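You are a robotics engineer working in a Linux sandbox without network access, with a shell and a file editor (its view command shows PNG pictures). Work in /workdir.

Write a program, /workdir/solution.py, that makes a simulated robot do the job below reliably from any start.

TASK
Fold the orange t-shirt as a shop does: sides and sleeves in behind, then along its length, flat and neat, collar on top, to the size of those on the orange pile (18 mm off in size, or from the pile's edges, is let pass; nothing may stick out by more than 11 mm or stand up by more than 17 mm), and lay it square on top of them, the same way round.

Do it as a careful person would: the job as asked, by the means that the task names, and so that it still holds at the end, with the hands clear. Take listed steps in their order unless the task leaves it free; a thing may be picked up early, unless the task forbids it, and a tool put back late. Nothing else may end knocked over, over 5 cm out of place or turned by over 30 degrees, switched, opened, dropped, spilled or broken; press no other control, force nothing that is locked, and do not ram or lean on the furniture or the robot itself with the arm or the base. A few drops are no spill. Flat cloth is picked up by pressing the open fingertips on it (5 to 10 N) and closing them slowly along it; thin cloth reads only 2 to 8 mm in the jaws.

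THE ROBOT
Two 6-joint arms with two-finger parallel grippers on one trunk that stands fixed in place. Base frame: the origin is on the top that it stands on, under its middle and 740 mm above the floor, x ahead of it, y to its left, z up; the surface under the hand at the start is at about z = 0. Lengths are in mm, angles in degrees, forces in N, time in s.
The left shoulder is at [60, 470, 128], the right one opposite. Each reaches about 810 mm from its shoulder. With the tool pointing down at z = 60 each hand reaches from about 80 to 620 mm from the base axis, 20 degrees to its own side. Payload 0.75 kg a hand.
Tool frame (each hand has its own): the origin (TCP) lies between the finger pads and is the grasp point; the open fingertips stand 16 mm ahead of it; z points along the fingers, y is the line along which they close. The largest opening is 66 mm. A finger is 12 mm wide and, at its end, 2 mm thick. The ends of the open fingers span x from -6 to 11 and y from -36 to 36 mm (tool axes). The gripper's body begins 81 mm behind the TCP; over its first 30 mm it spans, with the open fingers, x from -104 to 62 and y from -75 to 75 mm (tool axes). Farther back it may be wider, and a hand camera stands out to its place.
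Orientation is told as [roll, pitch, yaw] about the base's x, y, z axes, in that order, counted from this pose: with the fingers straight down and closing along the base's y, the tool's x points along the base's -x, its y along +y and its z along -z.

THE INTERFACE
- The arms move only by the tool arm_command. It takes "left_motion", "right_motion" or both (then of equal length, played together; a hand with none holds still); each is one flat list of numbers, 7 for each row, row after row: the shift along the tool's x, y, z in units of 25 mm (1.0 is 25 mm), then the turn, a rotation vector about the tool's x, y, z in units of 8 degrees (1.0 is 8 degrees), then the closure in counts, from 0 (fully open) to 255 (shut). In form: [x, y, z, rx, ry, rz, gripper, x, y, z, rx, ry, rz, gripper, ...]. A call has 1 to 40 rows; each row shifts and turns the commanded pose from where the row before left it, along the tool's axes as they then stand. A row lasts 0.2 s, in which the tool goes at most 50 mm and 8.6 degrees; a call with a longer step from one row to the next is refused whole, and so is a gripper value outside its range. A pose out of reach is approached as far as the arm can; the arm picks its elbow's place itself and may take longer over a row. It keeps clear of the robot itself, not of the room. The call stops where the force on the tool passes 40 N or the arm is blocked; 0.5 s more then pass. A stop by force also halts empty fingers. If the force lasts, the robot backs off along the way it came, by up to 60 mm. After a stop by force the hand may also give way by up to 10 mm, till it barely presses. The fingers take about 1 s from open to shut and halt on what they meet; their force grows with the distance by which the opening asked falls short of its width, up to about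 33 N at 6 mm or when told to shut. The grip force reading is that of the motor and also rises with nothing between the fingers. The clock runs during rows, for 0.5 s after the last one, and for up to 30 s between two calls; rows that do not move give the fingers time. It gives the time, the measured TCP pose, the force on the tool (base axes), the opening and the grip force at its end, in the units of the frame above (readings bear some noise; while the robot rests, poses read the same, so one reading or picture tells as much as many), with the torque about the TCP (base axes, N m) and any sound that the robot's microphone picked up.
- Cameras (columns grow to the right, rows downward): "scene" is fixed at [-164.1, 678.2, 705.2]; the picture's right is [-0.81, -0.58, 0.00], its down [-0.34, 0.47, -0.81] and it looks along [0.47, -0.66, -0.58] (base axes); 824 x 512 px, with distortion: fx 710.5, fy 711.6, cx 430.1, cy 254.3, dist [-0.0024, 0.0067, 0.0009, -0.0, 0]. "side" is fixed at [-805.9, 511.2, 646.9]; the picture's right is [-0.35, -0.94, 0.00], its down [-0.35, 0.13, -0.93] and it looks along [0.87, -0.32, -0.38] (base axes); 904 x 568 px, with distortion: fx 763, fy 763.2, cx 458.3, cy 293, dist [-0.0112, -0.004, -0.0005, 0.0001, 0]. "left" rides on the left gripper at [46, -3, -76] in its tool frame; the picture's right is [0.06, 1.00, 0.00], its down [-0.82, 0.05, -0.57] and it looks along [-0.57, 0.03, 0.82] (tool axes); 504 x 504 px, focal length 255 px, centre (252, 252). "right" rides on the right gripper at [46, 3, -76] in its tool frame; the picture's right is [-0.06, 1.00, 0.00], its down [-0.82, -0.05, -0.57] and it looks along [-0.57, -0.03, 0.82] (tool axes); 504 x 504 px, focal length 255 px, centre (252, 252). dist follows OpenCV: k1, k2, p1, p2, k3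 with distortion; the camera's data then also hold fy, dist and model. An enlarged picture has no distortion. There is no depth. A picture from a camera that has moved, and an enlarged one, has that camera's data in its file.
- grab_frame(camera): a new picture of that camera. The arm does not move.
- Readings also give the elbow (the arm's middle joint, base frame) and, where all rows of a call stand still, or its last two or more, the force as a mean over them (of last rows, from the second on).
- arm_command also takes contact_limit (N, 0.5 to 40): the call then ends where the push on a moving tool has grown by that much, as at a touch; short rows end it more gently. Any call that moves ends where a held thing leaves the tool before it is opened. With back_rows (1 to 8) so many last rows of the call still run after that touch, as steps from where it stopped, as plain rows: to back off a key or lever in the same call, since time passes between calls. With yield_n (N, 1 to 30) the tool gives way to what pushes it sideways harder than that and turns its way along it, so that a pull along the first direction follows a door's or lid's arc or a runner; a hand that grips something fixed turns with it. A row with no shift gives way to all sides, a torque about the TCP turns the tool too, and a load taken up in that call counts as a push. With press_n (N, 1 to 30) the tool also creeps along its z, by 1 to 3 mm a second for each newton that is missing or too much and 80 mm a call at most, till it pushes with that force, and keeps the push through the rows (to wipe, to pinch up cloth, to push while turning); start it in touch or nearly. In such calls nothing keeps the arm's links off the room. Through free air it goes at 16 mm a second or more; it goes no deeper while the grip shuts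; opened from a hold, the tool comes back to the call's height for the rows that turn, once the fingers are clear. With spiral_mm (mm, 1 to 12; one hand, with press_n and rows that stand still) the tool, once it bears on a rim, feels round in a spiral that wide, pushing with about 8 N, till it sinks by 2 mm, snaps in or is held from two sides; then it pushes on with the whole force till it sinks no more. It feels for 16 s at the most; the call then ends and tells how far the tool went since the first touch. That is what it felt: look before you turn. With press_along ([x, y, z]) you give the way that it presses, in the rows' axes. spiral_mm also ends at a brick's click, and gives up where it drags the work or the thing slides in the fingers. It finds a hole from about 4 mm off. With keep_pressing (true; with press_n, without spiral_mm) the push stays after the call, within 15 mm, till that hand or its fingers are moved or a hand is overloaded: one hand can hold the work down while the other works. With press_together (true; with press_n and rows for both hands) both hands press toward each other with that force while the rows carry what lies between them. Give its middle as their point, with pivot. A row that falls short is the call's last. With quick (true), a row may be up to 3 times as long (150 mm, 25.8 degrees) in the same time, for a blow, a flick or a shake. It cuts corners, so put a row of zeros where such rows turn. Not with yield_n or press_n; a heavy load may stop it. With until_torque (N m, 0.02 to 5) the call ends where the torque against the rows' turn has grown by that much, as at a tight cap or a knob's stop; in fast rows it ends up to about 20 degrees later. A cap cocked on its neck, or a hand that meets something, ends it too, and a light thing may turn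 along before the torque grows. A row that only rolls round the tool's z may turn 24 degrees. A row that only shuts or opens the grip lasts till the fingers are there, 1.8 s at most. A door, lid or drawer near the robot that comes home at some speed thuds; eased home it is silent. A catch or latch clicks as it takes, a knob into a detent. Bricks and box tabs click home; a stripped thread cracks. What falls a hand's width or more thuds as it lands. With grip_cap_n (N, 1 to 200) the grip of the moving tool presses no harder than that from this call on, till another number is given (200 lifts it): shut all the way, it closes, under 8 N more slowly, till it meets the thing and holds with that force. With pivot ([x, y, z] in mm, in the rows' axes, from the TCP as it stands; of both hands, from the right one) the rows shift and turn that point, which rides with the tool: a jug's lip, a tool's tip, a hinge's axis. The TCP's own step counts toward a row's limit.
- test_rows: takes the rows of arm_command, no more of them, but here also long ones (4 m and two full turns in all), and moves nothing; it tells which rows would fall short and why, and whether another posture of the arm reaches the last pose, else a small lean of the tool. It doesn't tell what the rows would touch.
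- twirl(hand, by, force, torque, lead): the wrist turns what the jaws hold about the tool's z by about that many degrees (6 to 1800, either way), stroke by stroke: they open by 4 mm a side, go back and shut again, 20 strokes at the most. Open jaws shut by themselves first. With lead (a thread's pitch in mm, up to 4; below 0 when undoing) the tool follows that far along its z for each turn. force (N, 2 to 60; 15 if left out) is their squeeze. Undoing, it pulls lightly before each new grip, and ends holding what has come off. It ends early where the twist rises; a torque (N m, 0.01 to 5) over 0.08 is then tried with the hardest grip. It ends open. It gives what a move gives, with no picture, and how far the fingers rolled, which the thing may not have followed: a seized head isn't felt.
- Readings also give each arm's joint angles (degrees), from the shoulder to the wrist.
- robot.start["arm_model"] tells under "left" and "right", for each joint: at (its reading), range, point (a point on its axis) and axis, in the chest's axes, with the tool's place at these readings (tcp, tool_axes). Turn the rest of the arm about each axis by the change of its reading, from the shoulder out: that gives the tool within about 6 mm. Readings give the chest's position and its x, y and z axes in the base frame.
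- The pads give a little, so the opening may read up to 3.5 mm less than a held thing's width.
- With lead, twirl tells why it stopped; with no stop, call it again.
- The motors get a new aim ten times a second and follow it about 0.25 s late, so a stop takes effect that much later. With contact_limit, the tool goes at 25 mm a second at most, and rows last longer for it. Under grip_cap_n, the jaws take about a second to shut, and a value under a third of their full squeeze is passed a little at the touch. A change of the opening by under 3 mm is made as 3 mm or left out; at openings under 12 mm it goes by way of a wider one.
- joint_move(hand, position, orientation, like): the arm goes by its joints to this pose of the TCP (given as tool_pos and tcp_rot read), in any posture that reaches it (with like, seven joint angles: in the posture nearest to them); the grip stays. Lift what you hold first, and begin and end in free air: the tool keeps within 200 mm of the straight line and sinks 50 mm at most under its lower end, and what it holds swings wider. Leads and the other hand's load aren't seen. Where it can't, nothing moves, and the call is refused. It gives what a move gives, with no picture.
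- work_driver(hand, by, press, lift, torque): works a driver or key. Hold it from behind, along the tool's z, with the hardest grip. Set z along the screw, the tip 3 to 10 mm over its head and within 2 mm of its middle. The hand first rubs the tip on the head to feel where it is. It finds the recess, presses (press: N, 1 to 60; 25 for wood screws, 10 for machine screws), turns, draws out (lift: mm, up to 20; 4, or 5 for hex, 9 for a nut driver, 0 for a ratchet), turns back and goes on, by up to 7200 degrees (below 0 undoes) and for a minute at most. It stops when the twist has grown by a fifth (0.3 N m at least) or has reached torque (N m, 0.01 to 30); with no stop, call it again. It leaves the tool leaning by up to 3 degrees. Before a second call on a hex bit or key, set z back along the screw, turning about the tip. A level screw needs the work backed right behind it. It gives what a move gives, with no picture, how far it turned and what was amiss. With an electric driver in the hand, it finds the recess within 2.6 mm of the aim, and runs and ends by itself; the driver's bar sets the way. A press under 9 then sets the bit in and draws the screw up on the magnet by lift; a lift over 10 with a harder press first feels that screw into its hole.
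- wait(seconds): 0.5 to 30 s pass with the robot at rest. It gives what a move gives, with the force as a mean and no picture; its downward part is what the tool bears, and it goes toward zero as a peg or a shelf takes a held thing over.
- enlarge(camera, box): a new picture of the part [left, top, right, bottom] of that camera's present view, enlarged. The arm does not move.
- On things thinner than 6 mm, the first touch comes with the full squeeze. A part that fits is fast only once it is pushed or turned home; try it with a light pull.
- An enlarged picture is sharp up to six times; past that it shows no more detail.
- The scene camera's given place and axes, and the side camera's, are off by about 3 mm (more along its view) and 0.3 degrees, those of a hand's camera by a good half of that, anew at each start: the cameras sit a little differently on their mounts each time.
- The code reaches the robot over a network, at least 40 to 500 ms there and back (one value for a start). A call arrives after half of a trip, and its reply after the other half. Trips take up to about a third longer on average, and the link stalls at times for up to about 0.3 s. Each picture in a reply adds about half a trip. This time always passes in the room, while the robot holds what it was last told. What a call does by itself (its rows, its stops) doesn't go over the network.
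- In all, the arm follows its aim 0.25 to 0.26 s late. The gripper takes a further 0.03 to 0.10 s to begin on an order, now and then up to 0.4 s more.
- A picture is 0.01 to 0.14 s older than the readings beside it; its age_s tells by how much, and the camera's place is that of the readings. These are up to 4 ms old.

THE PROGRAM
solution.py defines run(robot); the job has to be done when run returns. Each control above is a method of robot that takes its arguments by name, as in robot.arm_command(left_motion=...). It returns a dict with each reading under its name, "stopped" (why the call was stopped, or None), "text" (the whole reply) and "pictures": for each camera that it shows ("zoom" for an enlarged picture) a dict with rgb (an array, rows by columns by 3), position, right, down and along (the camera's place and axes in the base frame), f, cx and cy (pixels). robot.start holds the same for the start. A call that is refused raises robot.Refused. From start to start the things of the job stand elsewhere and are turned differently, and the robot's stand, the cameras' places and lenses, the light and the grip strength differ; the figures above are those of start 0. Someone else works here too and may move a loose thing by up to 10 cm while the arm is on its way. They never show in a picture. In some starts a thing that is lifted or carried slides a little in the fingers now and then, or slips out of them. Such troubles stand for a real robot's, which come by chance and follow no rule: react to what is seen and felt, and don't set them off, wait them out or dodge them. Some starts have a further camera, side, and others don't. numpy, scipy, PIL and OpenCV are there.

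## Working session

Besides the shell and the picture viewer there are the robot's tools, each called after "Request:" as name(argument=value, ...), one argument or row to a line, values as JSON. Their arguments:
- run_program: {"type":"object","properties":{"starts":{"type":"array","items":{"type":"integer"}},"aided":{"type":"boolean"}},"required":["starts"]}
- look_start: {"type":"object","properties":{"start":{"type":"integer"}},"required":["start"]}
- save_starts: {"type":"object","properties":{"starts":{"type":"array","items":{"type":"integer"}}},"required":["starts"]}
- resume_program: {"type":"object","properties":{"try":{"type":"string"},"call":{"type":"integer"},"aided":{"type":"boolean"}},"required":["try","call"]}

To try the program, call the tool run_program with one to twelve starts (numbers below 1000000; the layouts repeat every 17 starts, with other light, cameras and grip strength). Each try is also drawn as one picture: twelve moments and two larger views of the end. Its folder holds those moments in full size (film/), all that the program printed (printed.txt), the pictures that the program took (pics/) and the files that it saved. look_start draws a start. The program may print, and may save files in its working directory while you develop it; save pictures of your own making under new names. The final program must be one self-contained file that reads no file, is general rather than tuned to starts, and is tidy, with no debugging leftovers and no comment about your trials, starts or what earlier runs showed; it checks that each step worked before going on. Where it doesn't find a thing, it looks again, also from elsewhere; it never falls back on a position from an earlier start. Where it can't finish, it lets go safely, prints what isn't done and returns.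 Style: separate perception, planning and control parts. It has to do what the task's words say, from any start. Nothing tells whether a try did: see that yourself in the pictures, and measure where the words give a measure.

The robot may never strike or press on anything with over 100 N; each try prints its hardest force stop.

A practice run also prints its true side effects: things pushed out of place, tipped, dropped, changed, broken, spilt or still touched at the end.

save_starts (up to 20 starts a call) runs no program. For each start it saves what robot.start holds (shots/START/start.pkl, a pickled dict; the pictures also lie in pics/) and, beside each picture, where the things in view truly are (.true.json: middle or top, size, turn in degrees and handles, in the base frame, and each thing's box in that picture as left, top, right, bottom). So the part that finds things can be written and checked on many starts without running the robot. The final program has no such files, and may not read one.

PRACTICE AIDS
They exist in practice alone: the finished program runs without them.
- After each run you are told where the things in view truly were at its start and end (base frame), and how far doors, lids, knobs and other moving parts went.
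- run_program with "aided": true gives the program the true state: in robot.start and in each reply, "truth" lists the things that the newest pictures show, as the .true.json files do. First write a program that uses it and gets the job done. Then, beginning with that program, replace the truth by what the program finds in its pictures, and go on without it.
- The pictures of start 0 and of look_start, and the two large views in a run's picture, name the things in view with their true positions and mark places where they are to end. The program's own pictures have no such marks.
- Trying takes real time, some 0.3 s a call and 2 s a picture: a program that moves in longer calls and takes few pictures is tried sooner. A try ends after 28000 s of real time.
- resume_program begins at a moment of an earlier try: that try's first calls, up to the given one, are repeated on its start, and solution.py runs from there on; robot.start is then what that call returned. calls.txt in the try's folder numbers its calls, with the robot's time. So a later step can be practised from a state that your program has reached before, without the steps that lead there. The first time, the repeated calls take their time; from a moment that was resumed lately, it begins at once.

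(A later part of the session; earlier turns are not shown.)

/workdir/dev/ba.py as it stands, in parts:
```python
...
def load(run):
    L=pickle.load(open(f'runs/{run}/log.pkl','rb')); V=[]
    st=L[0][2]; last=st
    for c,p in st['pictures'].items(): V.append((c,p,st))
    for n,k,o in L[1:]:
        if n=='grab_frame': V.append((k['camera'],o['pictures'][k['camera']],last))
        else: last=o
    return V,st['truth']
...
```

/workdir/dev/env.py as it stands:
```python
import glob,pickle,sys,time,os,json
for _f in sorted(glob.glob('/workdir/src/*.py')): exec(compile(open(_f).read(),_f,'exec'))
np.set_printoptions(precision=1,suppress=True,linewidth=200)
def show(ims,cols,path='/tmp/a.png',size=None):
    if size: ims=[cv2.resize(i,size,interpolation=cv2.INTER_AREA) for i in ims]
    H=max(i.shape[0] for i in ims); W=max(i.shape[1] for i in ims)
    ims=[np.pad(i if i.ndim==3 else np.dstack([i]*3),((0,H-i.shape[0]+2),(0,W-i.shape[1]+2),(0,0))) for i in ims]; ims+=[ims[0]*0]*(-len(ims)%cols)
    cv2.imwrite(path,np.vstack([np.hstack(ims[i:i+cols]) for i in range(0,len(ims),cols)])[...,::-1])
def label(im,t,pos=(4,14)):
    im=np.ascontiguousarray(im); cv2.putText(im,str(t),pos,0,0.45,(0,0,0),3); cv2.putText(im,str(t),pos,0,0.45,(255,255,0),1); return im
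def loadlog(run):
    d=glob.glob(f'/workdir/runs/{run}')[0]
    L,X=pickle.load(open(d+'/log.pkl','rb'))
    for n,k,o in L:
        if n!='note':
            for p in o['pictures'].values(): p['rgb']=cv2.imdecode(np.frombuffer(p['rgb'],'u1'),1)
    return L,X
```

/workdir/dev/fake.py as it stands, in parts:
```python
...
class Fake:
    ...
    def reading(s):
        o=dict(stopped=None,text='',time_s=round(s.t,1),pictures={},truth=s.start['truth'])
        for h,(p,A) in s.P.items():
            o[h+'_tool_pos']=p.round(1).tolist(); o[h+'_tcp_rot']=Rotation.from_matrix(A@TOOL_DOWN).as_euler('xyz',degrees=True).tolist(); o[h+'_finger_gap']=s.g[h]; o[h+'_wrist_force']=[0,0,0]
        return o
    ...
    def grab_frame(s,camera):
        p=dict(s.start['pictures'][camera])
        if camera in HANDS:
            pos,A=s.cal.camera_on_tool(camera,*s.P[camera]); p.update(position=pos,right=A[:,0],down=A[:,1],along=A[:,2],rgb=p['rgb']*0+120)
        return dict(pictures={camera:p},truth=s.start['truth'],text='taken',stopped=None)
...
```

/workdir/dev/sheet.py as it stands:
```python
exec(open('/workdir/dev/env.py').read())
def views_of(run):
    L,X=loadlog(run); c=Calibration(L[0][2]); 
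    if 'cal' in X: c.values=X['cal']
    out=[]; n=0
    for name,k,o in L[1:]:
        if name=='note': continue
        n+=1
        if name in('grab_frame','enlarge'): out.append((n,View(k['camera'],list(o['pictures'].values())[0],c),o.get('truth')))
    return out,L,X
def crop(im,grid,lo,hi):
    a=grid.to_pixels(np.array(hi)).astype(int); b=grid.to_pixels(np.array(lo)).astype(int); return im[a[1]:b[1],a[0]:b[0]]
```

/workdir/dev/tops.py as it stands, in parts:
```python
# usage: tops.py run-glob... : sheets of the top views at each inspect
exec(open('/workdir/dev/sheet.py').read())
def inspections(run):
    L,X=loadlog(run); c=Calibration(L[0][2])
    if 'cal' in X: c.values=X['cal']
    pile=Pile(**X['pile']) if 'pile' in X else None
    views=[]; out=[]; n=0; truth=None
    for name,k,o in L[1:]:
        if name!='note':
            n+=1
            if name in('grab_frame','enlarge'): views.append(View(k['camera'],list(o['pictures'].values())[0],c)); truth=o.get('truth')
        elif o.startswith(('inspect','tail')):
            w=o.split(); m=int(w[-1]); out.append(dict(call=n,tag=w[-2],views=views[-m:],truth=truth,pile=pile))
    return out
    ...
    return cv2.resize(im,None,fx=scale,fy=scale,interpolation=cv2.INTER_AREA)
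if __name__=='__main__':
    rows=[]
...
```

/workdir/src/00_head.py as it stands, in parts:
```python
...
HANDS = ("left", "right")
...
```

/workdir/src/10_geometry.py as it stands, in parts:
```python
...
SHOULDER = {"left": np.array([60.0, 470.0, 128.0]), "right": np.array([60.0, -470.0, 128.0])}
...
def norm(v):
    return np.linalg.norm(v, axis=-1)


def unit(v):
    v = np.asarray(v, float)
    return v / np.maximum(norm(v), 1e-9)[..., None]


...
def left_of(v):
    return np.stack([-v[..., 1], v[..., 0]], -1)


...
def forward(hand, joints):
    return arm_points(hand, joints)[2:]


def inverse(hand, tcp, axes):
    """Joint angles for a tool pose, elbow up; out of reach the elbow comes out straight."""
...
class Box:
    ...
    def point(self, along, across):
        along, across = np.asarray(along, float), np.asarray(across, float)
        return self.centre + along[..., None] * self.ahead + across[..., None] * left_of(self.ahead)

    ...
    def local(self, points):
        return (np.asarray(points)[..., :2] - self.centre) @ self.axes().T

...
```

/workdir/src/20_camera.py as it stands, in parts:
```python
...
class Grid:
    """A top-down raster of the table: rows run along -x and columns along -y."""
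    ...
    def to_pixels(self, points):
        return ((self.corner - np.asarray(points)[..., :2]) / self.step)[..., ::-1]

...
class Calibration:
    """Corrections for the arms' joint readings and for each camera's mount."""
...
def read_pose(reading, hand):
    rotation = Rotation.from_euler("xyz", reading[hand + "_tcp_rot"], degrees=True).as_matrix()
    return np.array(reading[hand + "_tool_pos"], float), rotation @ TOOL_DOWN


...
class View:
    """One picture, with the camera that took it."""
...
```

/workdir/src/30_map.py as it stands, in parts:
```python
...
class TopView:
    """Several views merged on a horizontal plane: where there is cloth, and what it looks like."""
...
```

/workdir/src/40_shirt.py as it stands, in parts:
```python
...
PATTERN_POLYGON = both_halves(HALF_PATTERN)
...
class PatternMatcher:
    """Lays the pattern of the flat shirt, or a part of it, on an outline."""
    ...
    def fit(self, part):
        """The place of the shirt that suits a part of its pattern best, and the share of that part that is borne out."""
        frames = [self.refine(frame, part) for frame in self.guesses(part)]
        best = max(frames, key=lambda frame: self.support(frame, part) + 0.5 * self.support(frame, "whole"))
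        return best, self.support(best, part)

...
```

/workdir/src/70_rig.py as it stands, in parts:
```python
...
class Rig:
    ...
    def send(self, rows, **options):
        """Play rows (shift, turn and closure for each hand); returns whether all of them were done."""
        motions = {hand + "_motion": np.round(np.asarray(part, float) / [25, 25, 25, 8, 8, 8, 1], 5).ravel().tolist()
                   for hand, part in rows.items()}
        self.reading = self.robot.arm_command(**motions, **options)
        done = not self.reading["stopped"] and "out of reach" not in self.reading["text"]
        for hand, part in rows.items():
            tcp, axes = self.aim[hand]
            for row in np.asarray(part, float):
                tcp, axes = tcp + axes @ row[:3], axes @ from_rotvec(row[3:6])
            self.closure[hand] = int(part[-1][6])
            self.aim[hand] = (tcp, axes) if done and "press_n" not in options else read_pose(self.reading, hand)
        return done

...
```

View /tmp/b.png

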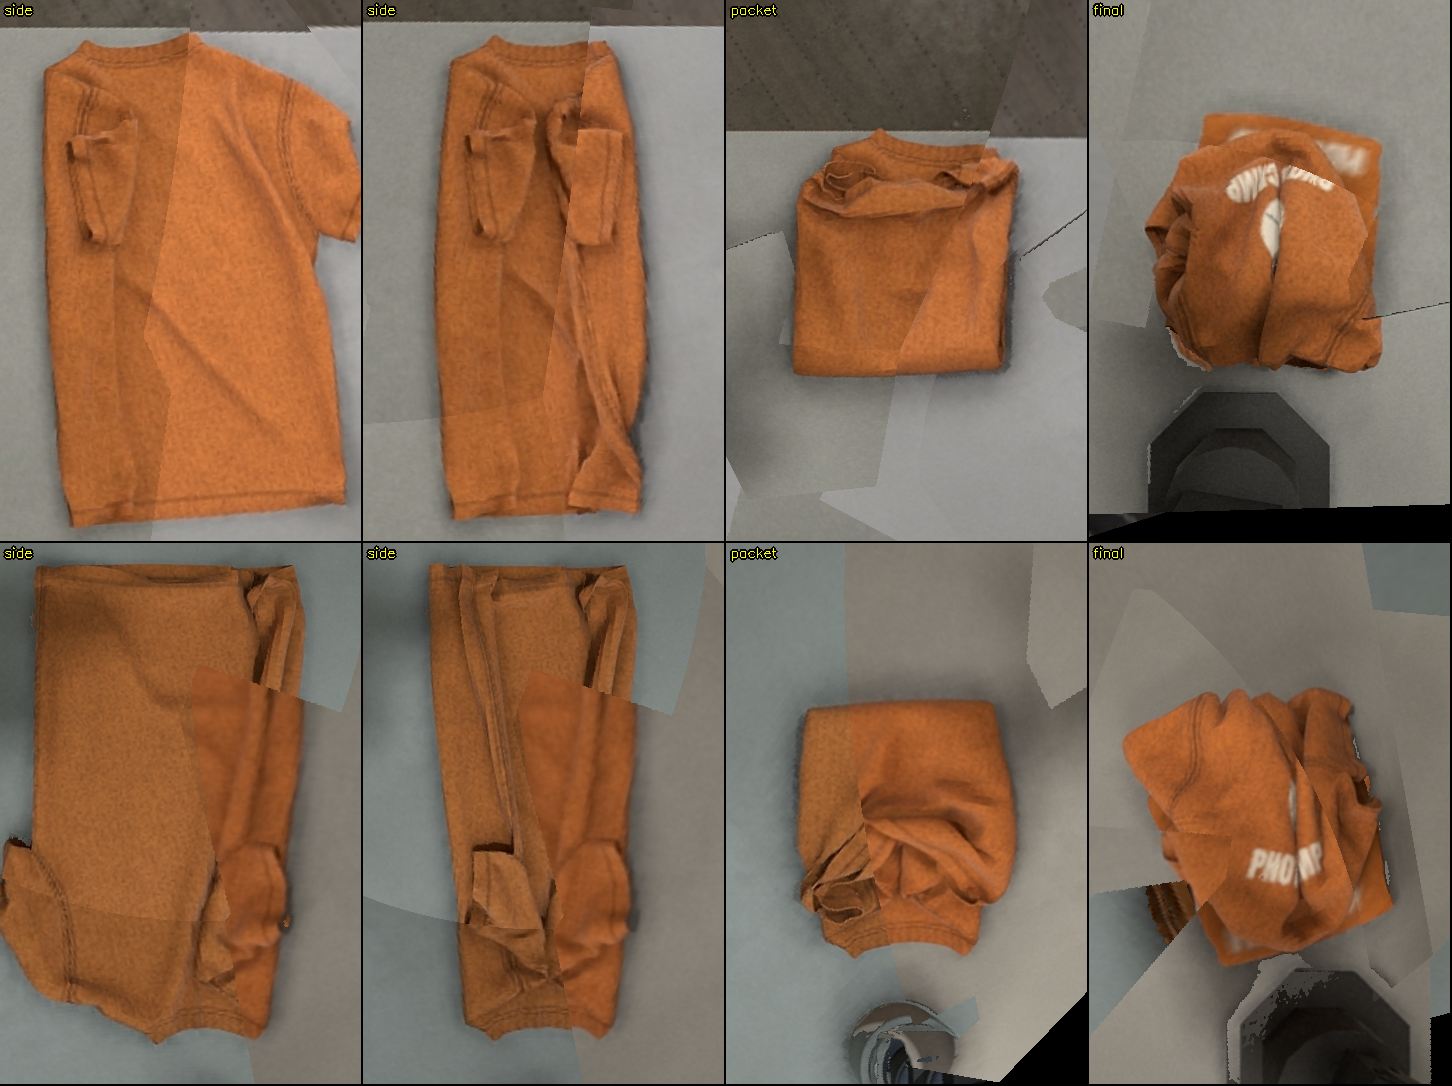

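View /workdir/runs/009_start83/film.png

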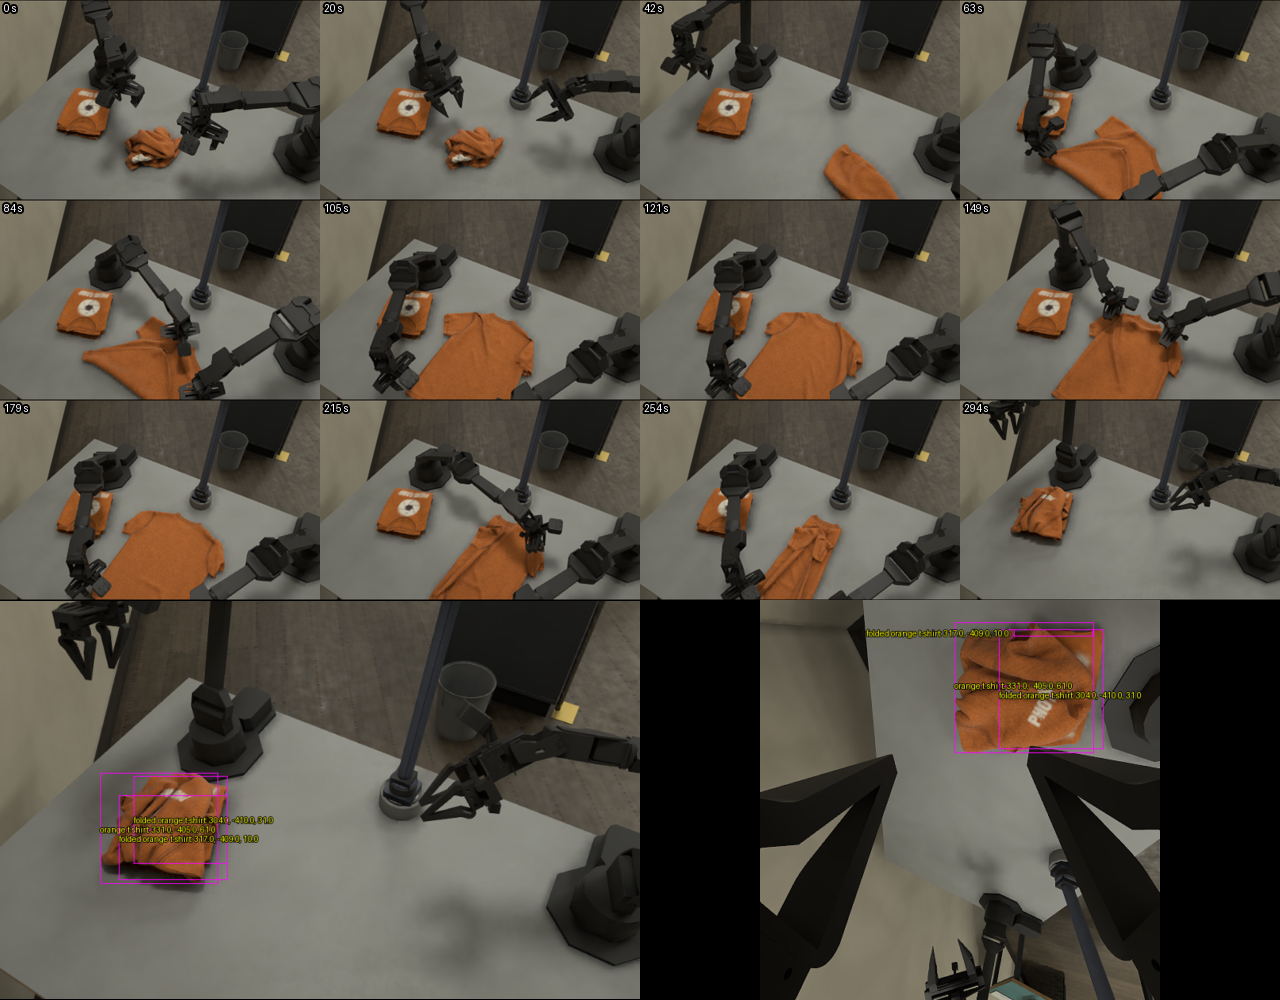

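```bash
cd /workdir && which gcc cc g++ clang; sed -n '/^# lay hem/,$p' runs/009_start44/trace.txt | sed -n '14,62p' | cut -c1-200; cat > /tmp/p.py <<'EOF'
exec(open('/workdir/dev/sheet.py').read())
import re
rows=[]
for s in (41,58,75,43,60,77,44,61,49,66,83):
    L,X=loadlog(f'009_start{s}'); cal=X['cal']
    for i,(n,k,o) in enumerate(L):
        if n=='note' and o.startswith('pinched'):
            calls=[]; j=i-1
            while L[j][0]=='arm_command' and len(calls)<5: calls.insert(0,L[j]); j-=1
            for m in re.finditer(r'(left|right) (\[.*?\]) (\S+) (\[.*?\])',o):
                h=m[1]; err=np.array(eval(m[2])); tilt=np.array(eval(m[4]))
                def tip(o):
                    p,A=forward(h,inverse(h,*read_pose(o,h))+cal[HANDS.index(h)]); return p+16*A[:,2]
                goal=tip(calls[-1][2])+err; r=unit((goal-SHOULDER[h])[:2]); B=np.array([[*r,0],[*left_of(r),0],[0,0,1]])
                cs=[c for c in calls if h+'_motion' in c[1]]
                seq=[B@(tip(c[2])-goal) for c in cs]
                hov=max(j for j,e in enumerate(seq) if e[2]>16)
                rows.append([norm((goal-SHOULDER[h])[:2]),tilt@r,len(seq)-hov,*seq[hov],*seq[hov+1],*seq[-2],*seq[-1],cs[hov][2][h+'_wrist_force'][2],cs[-2][2][h+'_wrist_force'][2],cs[-1][2][h+'_wrist_force'][2],float(m[3])])
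R=np.array(rows); print(len(R))
for lo,hi in((-40,-2),(-2,2),(2,8),(8,16),(16,25),(25,60)):
    m=(R[:,1]>=lo)&(R[:,1]<hi); print(lo,hi,m.sum(),'\n mean',R[m].mean(0),'\n sd  ',R[m].std(0))
EOF
python3 /tmp/p.py
```

```text
61 grab_frame {'camera': 'left'} real=1
62 grab_frame {'camera': 'right'} real=1
# inspect spread 4
# truth [[165.0, -186.0, 2.0], [124.0, 117.0, 22.0], [420.0, 183.0, 23.0], [504.0, -152.0, 1.0], [612.0, 32.0, 2.0]] 83.0 33.0
# fits whole 52.8 False collar 79.0 False hem 84.6 False sleeves 0.0 50.0
# lay hem 1 6.9 [382.0, 0.0] 7.5 50.0 67.3
63 arm_command rows=13 t=118.0 real=4 {'quick': True} l:[131.6, 127.7, 71.7] F[1.1, -0.5, 3.5] g31.9 r:[179.5, -187.5, 71.1] F[3.9, 7.3, -1.5] g31.9
64 arm_command rows=3 t=119.2 real=5 {} l:[130.5, 128.3, 35.3] F[-0.1, -1.2, 3.7] g31.9 r:[180.1, -186.2, 41.1] F[0.9, 1.7, 3.1] g31.9
65 arm_command rows=4 t=120.7 real=11 {} l:[132.9, 118.3, 21.3] F[0.1, 4.3, 21.8] g31.5 r:[181.8, -182.8, 19.2] F[0.2, -1.5, 21.8] g31.7
66 arm_command rows=1 t=121.8 real=10 {} l:[133.5, 117.1, 21.6] F[1.2, -0.9, 1.1] g31.7 STOP stopped in row 1 (left hand): the force on the tool passed its limit at 46 N (the readings are from after t
67 arm_command rows=1 t=127.4 real=60 {} l:[134.8, 116.3, 22.5] F[0.2, -0.6, 0.8] g2.9 r:[183.3, -182.7, 20.0] F[0.9, -0.8, 3.1] g4.6 ['stops so far: 1, the hardest at 46 N']
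# pinched left [-6.6, 12.0, -9.5] 2.9 [-6.1, -25.5] right [-5.5, -5.8, -1.9] 4.6 [-0.6, 3.7]
68 arm_command rows=37 t=135.7 real=74 {} l:[140.4, 128.7, 30.5] F[1.4, -1.1, 4.0] g2.7 r:[183.3, -180.9, 41.9] F[0.2, 0.5, 4.0] g4.0 ['stops so far: 1, the hardest at 46 N']
69 arm_command rows=1 t=136.9 real=12 {} l:[139.2, 127.9, 29.7] F[0.3, -0.9, 1.8] g29.6 r:[182.7, -180.7, 40.9] F[0.5, 1.6, 3.4] g29.8 ['stops so far: 1, the hardest at 46 N']
70 arm_command rows=4 t=138.3 real=12 {} l:[138.2, 131.3, 87.9] F[0.0, -0.9, -5.3] g29.6 r:[177.3, -185.9, 102.5] F[0.8, -0.6, -4.5] g29.8 ['stops so far: 1, the hardest at 46 N']
71 arm_command rows=11 t=141.3 real=3 {'quick': True} l:[293.0, 270.4, 573.7] F[1.0, 1.0, -5.7] g65.7 r:[309.8, -185.5, 436.4] F[-4.0, -5.7, -9.6] g65.9 ['stops so far: 1, the hardest at 46 N']
72 grab_frame {'camera': 'left'} real=1
73 grab_frame {'camera': 'right'} real=1
74 arm_command rows=7 t=144.1 real=2 {'quick': True} l:[416.7, 234.1, 443.5] F[-5.2, 3.3, -5.8] g65.7 r:[491.2, -412.0, 501.8] F[0.2, 0.0, 2.4] g65.9 ['stops so far: 1, the hardest at 46 N']
75 grab_frame {'camera': 'left'} real=2
76 grab_frame {'camera': 'right'} real=1
# inspect spread 4
# truth [[161.0, -183.0, 2.0], [118.0, 120.0, 7.0], [477.0, 263.0, 11.0], [494.0, -159.0, 1.0], [612.0, 18.0, 2.0]] 93.0 23.0
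# fits whole 72.8 False collar 87.7 False hem 100.0 False sleeves 100.0 35.0
# fold 17.6 ['right', 'left'] [132.5, 131.6, 0.0] [512.1, 209.9, 0.0] [152.1, 36.0, 13.0] [523.8, 32.6, 13.0]
77 arm_command rows=14 t=148.6 real=4 {'quick': True} l:[505.6, 210.5, 72.0] F[0.8, -0.8, 2.7] g31.7 r:[142.1, 133.0, 98.1] F[-4.3, -11.6, 0.3] g31.9 ['stops so far: 1, the hardest at 46 N']
78 arm_command rows=3 t=149.9 real=2 {} l:[505.1, 211.0, 34.1] F[1.1, -1.4, 4.3] g31.7 r:[145.2, 136.4, 63.5] F[1.1, 1.8, 3.8] g31.9 ['stops so far: 1, the hardest at 46 N']
79 arm_command rows=5 t=151.5 real=9 {} l:[510.4, 210.1, 18.8] F[0.9, -0.4, 12.2] g31.7 r:[144.4, 131.6, 28.1] F[3.3, 8.8, 14.3] g32.5 ['stops so far: 1, the hardest at 46 N']
80 arm_command rows=1 t=152.3 real=7 {} l:[511.4, 209.7, 18.7] F[3.0, -2.8, 17.4] g31.7 r:[144.5, 133.3, 28.2] F[3.6, 6.9, 16.7] g32.5 ['stops so far: 1, the hardest at 46 N']
81 arm_command rows=1 t=158.0 real=63 {} l:[513.3, 210.1, 18.8] F[0.6, -0.6, 15.7] g4.9 r:[143.3, 133.9, 27.5] F[1.9, 6.0, 15.6] g5.1 ['stops so far: 1, the hardest at 46 N']
# pinched right [-2.5, -6.1, -5.8] 5.1 [-27.2, 12.7] left [-5.3, 2.9, -4.4] 4.9 [0.0, 0.0]
82 arm_command rows=10 t=160.6 real=30 {} l:[519.3, 45.6, 25.5] F[-12.1, 10.2, 2.8] g2.1 r:[167.0, 39.2, 41.2] F[6.2, 11.4, -2.6] g2.3 ['stops so far: 1, the hardest at 46 N']
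83 arm_command rows=2 t=161.8 real=19 {} l:[521.7, 40.3, 24.4] F[-12.1, 11.0, 3.3] g2.1 r:[164.4, 34.2, 31.6] F[5.3, 11.0, -1.2] g2.3 ['stops so far: 1, the hardest at 46 N']
# placed right [-3.1, -0.1, 2.5] [-30.0, 15.0] left [-2.9, 0.3, 1.0] [7.5, -14.6]
84 arm_command rows=1 t=167.4 real=65 {} l:[518.8, 33.8, 27.2] F[-2.2, 2.2, 5.5] g29.4 r:[163.0, 33.6, 30.9] F[2.8, 4.2, 0.0] g30.2 ['stops so far: 1, the hardest at 46 N']
85 arm_command rows=4 t=168.8 real=14 {} l:[514.7, 38.6, 66.2] F[2.6, -1.4, -5.1] g30.0 r:[160.9, 31.5, 95.2] F[0.3, 1.5, -5.9] g30.2 ['stops so far: 1, the hardest at 46 N']
86 arm_command rows=14 t=172.3 real=3 {'quick': True} l:[292.5, 270.7, 572.7] F[3.0, -2.2, 4.3] g65.9 r:[279.3, -198.3, 466.8] F[0.5, -1.7, -5.8] g65.9 ['stops so far: 1, the hardest at 46 N']
87 grab_frame {'camera': 'left'} real=2
88 grab_frame {'camera': 'right'} real=1
89 arm_command rows=7 t=174.8 real=3 {'quick': True} l:[366.2, 231.8, 387.9] F[4.7, -4.7, 5.3] g65.9 r:[490.6, -408.8, 500.9] F[-0.4, 0.2, -0.4] g65.9 ['stops so far: 1, the hardest at 46 N']
90 grab_frame {'camera': 'left'} real=1
91 grab_frame {'camera': 'right'} real=1
# inspect side 4
# truth [[149.0, -169.0, 2.0], [141.0, 45.0, 15.0], [515.0, 86.0, 20.0], [488.0, -157.0, 1.0], [609.0, 18.0, 2.0]] 73.0 29.0
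# fold 19.3 ['left', 'right'] [162.9, -171.7, 0.0] [544.3, -166.4, 0.0] [155.3, -70.8, 13.0] [520.3, -0.1, 13.0]
92 arm_command rows=12 t=178.6 real=5 {'quick': True} l:[169.4, -161.5, 65.2] F[-3.8, 12.5, -0.3] g31.9 r:[545.2, -161.3, 90.5] F[-16.1, -8.5, -3.9] g31.9 ['stops so far: 1, the hardest at 46 N']
93 arm_command rows=3 t=179.8 real=6 {} l:[169.4, -162.3, 26.4] F[3.5, -10.0, 3.2] g31.9 r:[548.5, -159.8, 59.7] F[1.5, 1.6, 3.5] g31.9 ['stops so far: 1, the hardest at 46 N']
94 arm_command rows=5 t=181.4 real=15 {} l:[169.3, -165.8, 25.8] F[4.2, -10.1, 13.2] g32.3 r:[544.8, -163.2, 19.2] F[9.4, 5.4, 11.6] g32.1 ['stops so far: 1, the hardest at 46 N']
95 arm_command rows=2 t=182.5 real=10 {} l:[170.0, -168.1, 26.0] F[1.6, -2.4, 17.6] g32.7 ['stops so far: 1, the hardest at 46 N']
163
-40 -2 35 
 mean [499.6  -5.9   3.1   2.1   0.6  26.    2.5   0.1   2.5   2.7   0.2   1.6   3.4  -1.4   1.5   2.9  14.   11.4   4. ] 
 sd   [63.1  3.9  0.4  1.1  1.7  9.3  1.3  1.1  4.   1.2  0.9  1.7  1.7  2.9  1.8  1.4  3.8  3.2  1.9]
-2 2 58 
 mean [485.5  -0.3   3.2   2.   -0.3  24.4   3.   -0.2   2.2   3.5  -0.2   1.6   4.8  -0.    1.6   3.3  14.9  13.3   3.4] 
 sd   [79.6  0.7  0.4  2.3  1.8  7.   2.   1.4  3.6  1.5  1.4  2.2  2.1  2.9  2.2  0.5  4.6  4.7  1.8]
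2 8 34 
 mean [538.4   5.4   3.2   1.6  -0.3  23.2   3.6  -0.2   2.3   3.8  -0.2   2.    4.4  -1.6   2.    2.9  13.5  11.2   3.4] 
 sd   [102.1   2.    0.4   1.    2.2   6.1   1.4   1.3   3.    1.6   1.3   2.2   2.    3.2   2.2   1.2   5.3   5.5   1.5]
8 16 17 
 mean [511.   11.3   3.2   2.7   0.3  23.1   4.5   0.1   3.1   4.8   0.1   3.1   5.2   0.5   3.1   3.1  15.2  12.2   3.1] 
 sd   [113.7   1.9   0.4   2.1   2.5   5.1   1.8   1.5   1.7   2.2   1.5   1.7   3.3   4.3   1.7   1.1   4.9   5.    1.9]
16 25 17 
 mean [501.7  20.    3.9   1.6   0.6  26.8   6.    0.6   6.5   8.4   0.6   5.7   9.9   2.    5.8   3.   18.   16.6   4.3] 
 sd   [146.7   2.9   0.4   3.    2.1   9.4   3.7   1.5   3.6   3.6   1.6   2.9   4.4   5.1   3.1   1.4   8.8   8.8   1.1]
25 60 2 
 mean [712.   38.7   4.   -0.1   0.   20.5   6.   -0.5   7.6   7.6  -0.7   7.4   8.4   0.2   7.4   3.6  12.1  11.4   2. ] 
 sd   [31.4 12.   0.   2.9  0.3  2.9  0.9  0.1  3.5  2.   0.3  3.2  2.6  0.5  3.6  0.4  1.5  0.5  2. ]which: no gcc in (/usr/local/sbin:/usr/local/bin:/usr/sbin:/usr/bin:/sbin:/bin)
which: no cc in (/usr/local/sbin:/usr/local/bin:/usr/sbin:/usr/bin:/sbin:/bin)
which: no g++ in (/usr/local/sbin:/usr/local/bin:/usr/sbin:/usr/bin:/sbin:/bin)
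which: no clang in (/usr/local/sbin:/usr/local/bin:/usr/sbin:/usr/bin:/sbin:/bin)
```

```bash
cd /workdir && cat > /tmp/p.py <<'EOF'
exec(open('/workdir/dev/sheet.py').read())
import re
ok=[]; dur=[]
for s in (41,58,75,43,60,77,44,61,49,66,83):
    L,X=loadlog(f'009_start{s}'); cal=X['cal']; t=0
    for i,(n,k,o) in enumerate(L):
        if n=='arm_command':
            R=[np.array(v).reshape(-1,7) for h,v in k.items() if 'motion' in h]
            if len(R[0])==1 and not np.abs(np.array(R)[...,:6]).any(): dur.append((len(R),R[0][0,6]==255,o['time_s']-t))
            t=o['time_s']
        if n=='note' and o.startswith('pinched'):
            nxt=next((e for e in L[i+1:] if e[0]=='arm_command'),None)
            for m in re.finditer(r'(left|right) (\[.*?\]) (\S+) (\[.*?\])',o):
                h=m[1]; F=L[i-2][2][h+'_wrist_force'][2]; F2=L[i-1][2][h+'_wrist_force'][2]; g=float(m[3]); g2=nxt[2][h+'_finger_gap'] if nxt else -1
                if g<0.8 or g2<0.8: print(s,h,'F',F,F2,'gap',g,g2,m[2],m[4])
                elif g2<12: ok.append((F,g,g2))
ok=np.array(ok); print(np.percentile(ok,[0,5,25,50,75,95,100],axis=0).T)
d=np.array(dur)
for n in (1,2):
    for c in (0,1): print(n,c,np.percentile(d[(d[:,0]==n)&(d[:,1]==c),2],[0,10,25,50,75,90,100]))
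EOF
python3 /tmp/p.py; grep -h "rows=1 " runs/00[345]*/trace.txt | head -0; grep -h -B3 -A2 -E 'press_n|rows=(6|8|10) .*g[0-9]\.' runs/003*/trace.txt | cut -c1-170 | head -30
```

```text
58 left F 23.3 0.4 gap 0.0 30.0 [9.1, 1.3, -2.8] [-0.4, -15.0]
58 left F 13.7 10.8 gap 0.0 30.0 [-7.1, 8.4, -11.0] [51.8, -22.0]
43 right F 12.3 9.2 gap 0.0 29.6 [1.9, -3.9, -0.7] [0.0, 0.0]
43 left F 26.0 24.6 gap 4.3 0.0 [-0.5, 6.8, -4.1] [-1.8, -3.3]
43 left F 22.6 20.4 gap 0.0 29.3 [-6.0, 6.6, -2.6] [0.0, 0.0]
43 left F 19.7 17.8 gap 0.0 29.0 [-8.5, 5.3, -2.4] [0.0, 0.0]
43 left F 19.1 18.2 gap 0.0 29.0 [-6.7, 5.2, -2.4] [0.0, 0.0]
43 left F 20.6 18.7 gap 0.0 29.0 [-8.1, 5.3, -2.7] [0.0, 0.0]
60 left F 17.1 17.6 gap 2.7 0.7 [-1.8, 4.9, -3.7] [1.7, 3.3]
60 right F 15.2 14.2 gap 0.5 30.1 [-6.9, 0.8, -1.0] [-2.3, -3.0]
60 right F 13.8 13.1 gap 0.0 29.7 [-6.8, -0.1, -0.9] [-2.2, -3.0]
60 right F 15.1 13.7 gap 0.0 29.5 [-7.0, -0.2, -1.1] [-2.1, -3.1]
61 left F 10.9 9.3 gap 0.0 28.9 [2.2, 2.7, 2.2] [0.0, 0.0]
49 right F 11.1 6.9 gap 0.0 29.6 [2.4, -3.1, 2.0] [2.1, 3.1]
49 left F 11.8 10.3 gap 5.5 0.0 [-2.1, 3.0, 0.6] [2.0, 3.2]
49 left F 12.3 11.5 gap 6.2 0.0 [-2.5, 1.6, 0.7] [2.0, 3.2]
66 right F 12.1 10.9 gap 1.8 0.0 [-0.1, -5.7, -2.6] [1.6, 14.9]
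66 left F 14.5 11.0 gap 6.8 0.0 [-2.3, 4.2, -2.5] [0.0, 0.0]
[[ 1.1  6.6 10.9 13.7 16.6 25.9 33.9]
 [ 1.2  2.   2.6  3.6  5.1  6.5  8.2]
 [ 1.   1.8  2.   2.5  3.2  4.2  6.8]]
1 0 [1.1 1.2 1.2 1.3 1.4 1.5 1.6]
1 1 [1.2 1.5 1.8 5.6 5.7 5.9 6. ]
2 0 [1.1 1.2 1.3 1.4 1.8 2.2 5.6]
2 1 [1.1 1.2 1.7 5.6 5.7 5.9 6. ]grep: runs/003*/trace.txt: No such file or directory
```

```bash
cd /workdir && cat > dev/pinches.py <<'EOF'
exec(open('/workdir/dev/tops.py').read().split("if __name__")[0])
import re
def pinch_list(run):
    L,X=loadlog(run); cal=X['cal']; c=Calibration(L[0][2]); c.values=cal; out=[]; views=[]; fresh=True
    for i,(n,k,o) in enumerate(L):
        if n=='grab_frame':
            if not fresh: views=[]; fresh=True
            views.append((k['camera'],list(o['pictures'].values())[0]))
        if n=='note' and o.startswith('pinched'):
            fresh=False; nxt=next((e for e in L[i+1:] if e[0]=='arm_command'),None)
            for m in re.finditer(r'(left|right) (\[.*?\]) (\S+) (\[.*?\])',o):
                h=m[1]; b=L[i-2][2]; p,A=forward(h,inverse(h,*read_pose(b,h))+cal[HANDS.index(h)])
                out.append(dict(run=run,hand=h,tip=p+16*A[:,2],axes=A,open=b[h+'_finger_gap'],F=b[h+'_wrist_force'][2],gap=float(m[3]),gap2=nxt[2][h+'_finger_gap'] if nxt else 9,views=[View(a,v,c) for a,v in views[-4:]]))
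    return out
def tile(p):
    g=Grid(p['tip'][:2]-55,p['tip'][:2]+55,0.7); im=TopView(p['views'],g).rgb
    for s in (1,-1):
        ends=[p['tip']+p['axes']@[x,s*(p['open']/2+1),0] for x in (-6,6)]
        cv2.line(im,*[tuple(g.to_pixels(e).astype(int).tolist()) for e in ends],(0,0,255),2)
    return label(im,f"{p['run'][-2:]} F{p['F']:.0f} {p['gap']} {p['gap2']}")
EOF
cat > /tmp/p.py <<'EOF'
exec(open('/workdir/dev/pinches.py').read())
P=[p for s in (58,43,60,61,49,66,44) for p in pinch_list(f'009_start{s}')]
bad=[p for p in P if min(p['gap'],p['gap2'])<0.8]; good=[p for p in P if min(p['gap'],p['gap2'])>=0.8 and p['gap2']<12]
show([tile(p) for p in bad+good[::3][:27]],9)
EOF
python3 /tmp/p.py
```

```text
(no output)
```

View /tmp/a.png

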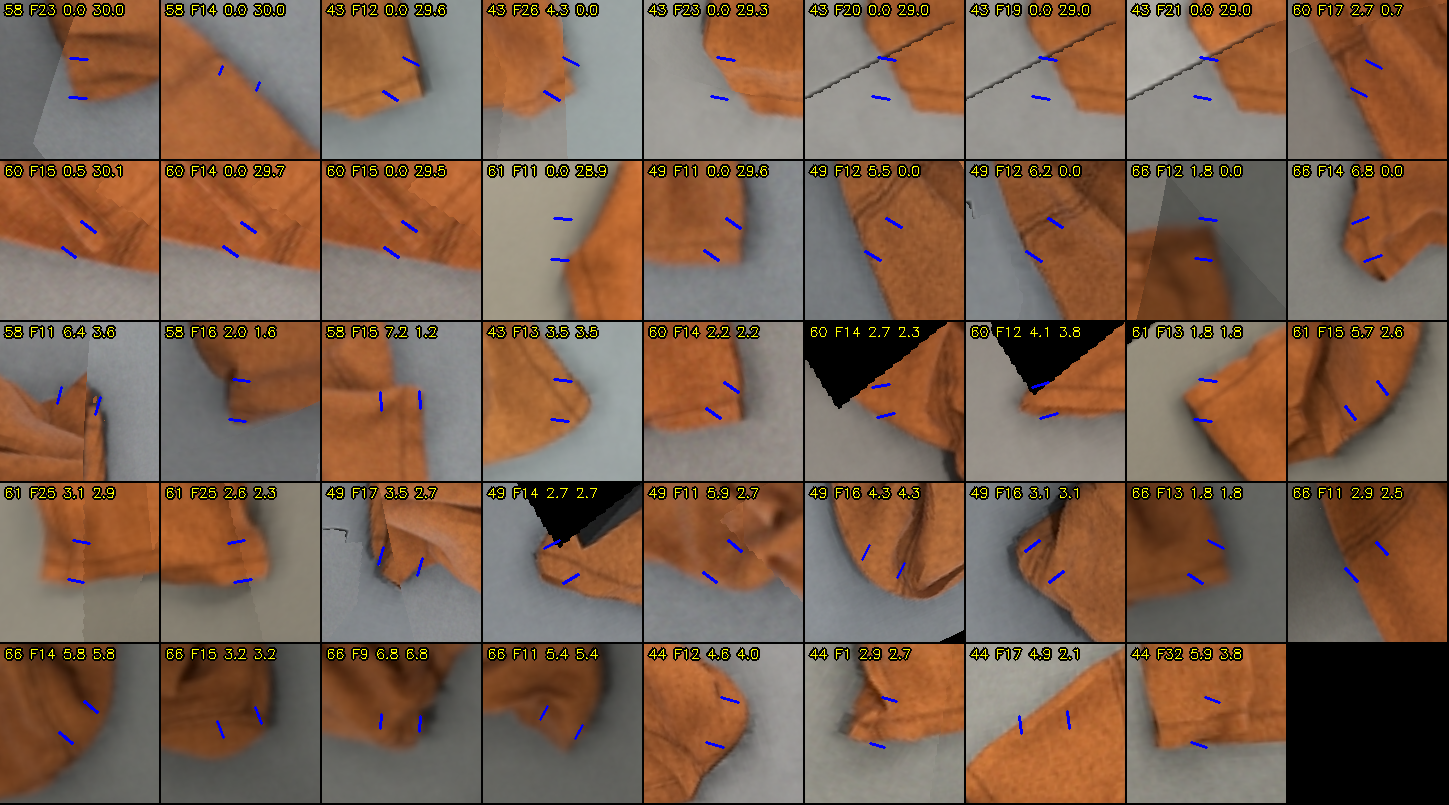

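```bash
cd /workdir && cat > /tmp/p.py <<'EOF'
exec(open('/workdir/dev/sheet.py').read())
out=[]
for s in (41,58,75,43,60,77,44,61,49,66,83):
    L,X=loadlog(f'009_start{s}'); t=0; row=[]
    for i,(n,k,o) in enumerate(L):
        if n=='arm_command':
            R=[np.array(v).reshape(-1,7) for h,v in k.items() if 'motion' in h]
            if len(R[0])==1 and not np.abs(np.array(R)[...,:6]).any() and R[0][0,6]==255: row.append(f"{o['time_s']-t:.1f}/"+','.join(str(o[h+'_finger_gap']) for h in HANDS if h+'_motion' in k))
            t=o['time_s']
    print(s,*row[:11])
EOF
python3 /tmp/p.py; cat > solution.py <<'EOF'
import time
def run(robot):
    t = time.time()
    for _ in range(10):
        robot.grab_frame(camera="left")
    print(time.strftime("%X", time.gmtime(t)), time.strftime("%X", time.gmtime()))
EOF
```

```text
41 1.4/5.0 5.8/5.5 1.8/2.2 5.8/2.8,5.2 1.4/2.5,1.2 5.8/4.5,5.0 1.8/2.2,2.0
58 6.0/6.4 6.0/4.0 1.8/2.8 1.7/0.0,3.6 5.9/2.0,5.6 6.0/2.8,7.2 5.9/0.0,4.8
75 5.6/6.5 5.7/3.7 1.2/2.4 1.6/2.0 1.8/2.4 1.5/2.0 5.6/5.1,7.1 5.6/2.7,2.0 5.6/4.4,5.1 1.2/3.1,2.0
43 1.8/3.8 5.6/0.0 5.6/4.3 1.5/2.6 5.5/3.5 5.6/6.1 5.5/0.0,4.6 1.2/0.0,2.9 1.2/0.0,2.9 1.1/0.0,2.9
60 5.7/4.7 5.7/2.2 5.7/3.8 5.6/1.8 5.7/2.7 5.6/3.6 5.7/3.8 5.7/4.1 5.6/2.7,2.9 5.7/3.1,0.5 5.6/2.3,0.0
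77 5.9/6.2 2.1/3.6 5.9/6.2 5.9/5.3 1.5/2.8 1.6/2.2 5.9/7.0 1.7/5.2,2.9 6.0/4.8,3.6 1.5/3.1,3.5 1.9/2.4,2.1
44 2.0/4.4 5.8/3.6 2.5/4.6 1.2/3.4,2.5 5.6/2.9,4.6 5.7/4.9,5.1 5.6/4.6,2.5 5.6/5.9,6.5 1.2/4.2
61 1.5/5.2 1.6/1.8 5.6/3.9 1.6/2.1 5.6/5.7 1.3/1.8,2.6 1.5/3.1,2.1 1.2/3.1,2.6 5.6/4.7,4.7 5.6/0.0,5.2
49 1.7/3.5 1.9/0.0 5.9/5.1 2.1/2.0 5.9/2.7 5.9/5.5,4.7 5.9/6.2,6.2 5.8/5.1,5.9 1.7/2.3 5.8/4.3 5.8/5.5
66 2.0/4.0 1.8/1.8 1.4/2.5 5.7/2.9,2.9 5.8/2.2,1.8 5.7/4.7 5.8/5.8 5.8/4.0 1.5/2.2 2.0/3.2 1.8/2.2
83 5.6/5.6 5.6/6.3 5.6/4.3,6.6 5.6/2.6,5.6 5.6/2.6,8.2 1.8/4.0,2.6 5.7/5.6,2.6 5.6/2.3,4.0 5.6/3.3,4.0 1.6/4.0
```

Request:
run_program(
  starts=[0],
  aided=true,
)

```text
start 0: the program ran to its end; ended at 3 s after 10 calls; force stops 0; side effects: none; picture: runs/010_start0/film.png
truly, at the start (base frame, mm): orange t-shirt middle [161.0, 112.0, 30.0], its own corners (two of the hem, then the upper outer ends) [[84.0, 135.0, 2.0], [149.0, 83.0, 4.0], [147.0, 26.0, 1.0], [109.0, 203.0, 1.0]], the middle of its top edge [260.0, 84.0, 9.0], 18% lying open; folded orange t-shirt middle [115.0, -216.0, 31.0], turned -113.0 degrees; folded orange t-shirt middle [121.0, -223.0, 10.0], turned -116.0 degrees
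truly, at the end (base frame, mm): orange t-shirt middle [161.0, 112.0, 30.0], its own corners (two of the hem, then the upper outer ends) [[84.0, 135.0, 2.0], [149.0, 83.0, 4.0], [147.0, 26.0, 1.0], [109.0, 203.0, 1.0]], the middle of its top edge [260.0, 84.0, 9.0], 18% lying open; folded orange t-shirt middle [115.0, -216.0, 31.0], turned -113.0 degrees; folded orange t-shirt middle [121.0, -223.0, 10.0], turned -116.0 degrees
19:04:21 19:04:30
```

Request:
run_program(
  starts=[1],
  aided=true,
)

```text
start 1: the program ran to its end; ended at 4 s after 10 calls; force stops 0; side effects: none; picture: runs/011_start1/film.png
truly, at the start (base frame, mm): orange t-shirt middle [164.0, 128.0, 30.0], its own corners (two of the hem, then the upper outer ends) [[195.0, 53.0, 2.0], [194.0, 136.0, 4.0], [240.0, 170.0, 1.0], [126.0, 30.0, 1.0]], the middle of its top edge [124.0, 222.0, 9.0], 18% lying open; folded orange t-shirt middle [524.0, 236.0, 31.0], turned 59.0 degrees; folded orange t-shirt middle [513.0, 244.0, 10.0], turned 56.0 degrees
truly, at the end (base frame, mm): orange t-shirt middle [164.0, 128.0, 30.0], its own corners (two of the hem, then the upper outer ends) [[195.0, 53.0, 2.0], [194.0, 136.0, 4.0], [240.0, 170.0, 1.0], [126.0, 30.0, 1.0]], the middle of its top edge [124.0, 222.0, 9.0], 18% lying open; folded orange t-shirt middle [524.0, 236.0, 31.0], turned 59.0 degrees; folded orange t-shirt middle [513.0, 244.0, 10.0], turned 56.0 degrees
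19:05:15 19:05:33
```

```bash
cd /workdir && python3 - <<'EOF'
import pickle,numpy as np
W=pickle.load(open('dev/worlds.pkl','rb'))
for s,(t,c,a,h) in W.items(): print(s,np.round(c).astype(int).tolist(),round(np.degrees(np.arctan2(a[1],a[0]))),'x',int(t[:,0].min()),int(t[:,0].max()),'y',int(t[:,1].min()),int(t[:,1].max()),len(t))
EOF
cat > /tmp/m.py <<'EOF'
exec(open('/workdir/dev/tops.py').read().split("if __name__")[0])
# flat parts for the template
ims=[]
for run,call,part in (('009_start44',76,'whole'),('009_start41',105,'whole'),('009_start75',78,'collar'),('009_start58',100,'collar'),('009_start49',80,'collar'),('009_start83',90,'whole')):
    i=[i for i in inspections(run) if i['call']==call][0]
    top=TopView(i['views'],pile=i['pile']); m=PatternMatcher(top); f,s=m.fit(part)
    v,u=np.mgrid[290:-290:-1.2,300:-300:-1.2]; pts=f.point(v,u)
    g=Grid(f.centre-420,f.centre+420,1.2); rgb=TopView(i['views'],g).rgb
    im=cv2.remap(rgb,g.to_pixels(pts).astype(np.float32),None,cv2.INTER_LINEAR)
    px=lambda p:np.round(np.stack([(300-p[...,1])/1.2,(290-p[...,0])/1.2],-1)).astype(np.int32)
    cv2.polylines(im,[px(PATTERN_POLYGON)],True,(0,0,255),1)
    t=[t for t in i['truth'] if t['name']=='orange t-shirt'][0]; loc=f.local(np.array(t['own_corners']+[t['neck']])); print(run,loc.round().tolist())
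    ims.append(im)
show(ims,3)
EOF
python3 /tmp/m.py
```

```text
0 [115, -216] -23 x -224 616 y -614 664 9
1 [524, 236] 149 x -350 922 y -482 850 9
2 [143, -210] 26 x -236 628 y -614 670 7
3 [499, 359] 153 x -350 934 y -422 850 7
4 [416, 351] 122 x -350 940 y -476 838 8
5 [273, 269] -168 x -272 574 y -620 670 9
6 [504, 395] 156 x -350 934 y -482 850 9
7 [340, 419] 153 x -212 634 y -578 712 9
8 [224, 268] -167 x -176 676 y -728 562 9
9 [323, -436] 23 x -80 772 y -764 526 8
10 [319, 432] 171 x -218 628 y -578 706 9
11 [304, 235] 162 x -350 862 y -560 778 9
12 [335, 434] 143 x -350 940 y -488 844 9
13 [179, -212] -4 x -188 664 y -560 718 9
14 [513, 423] 114 x -350 940 y -428 850 8
15 [304, -410] 21 x -134 718 y -716 580 9
16 [491, 360] 142 x -350 934 y -488 850 9
009_start44 [[-237.0, -161.0], [-254.0, 145.0], [117.0, 256.0], [96.0, -166.0], [230.0, -0.0]]
009_start41 [[-239.0, -170.0], [-241.0, 158.0], [116.0, 153.0], [97.0, -205.0], [231.0, 11.0]]
009_start75 [[74.0, 145.0], [-243.0, 144.0], [119.0, 268.0], [155.0, -251.0], [229.0, 2.0]]
009_start58 [[-171.0, 56.0], [-132.0, -152.0], [149.0, -258.0], [123.0, 256.0], [223.0, -0.0]]
009_start49 [[102.0, 150.0], [-182.0, 159.0], [151.0, 234.0], [130.0, -253.0], [225.0, 4.0]]
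009_start83 [[-241.0, -163.0], [-242.0, 163.0], [107.0, 183.0], [99.0, -178.0], [230.0, 9.0]]
```

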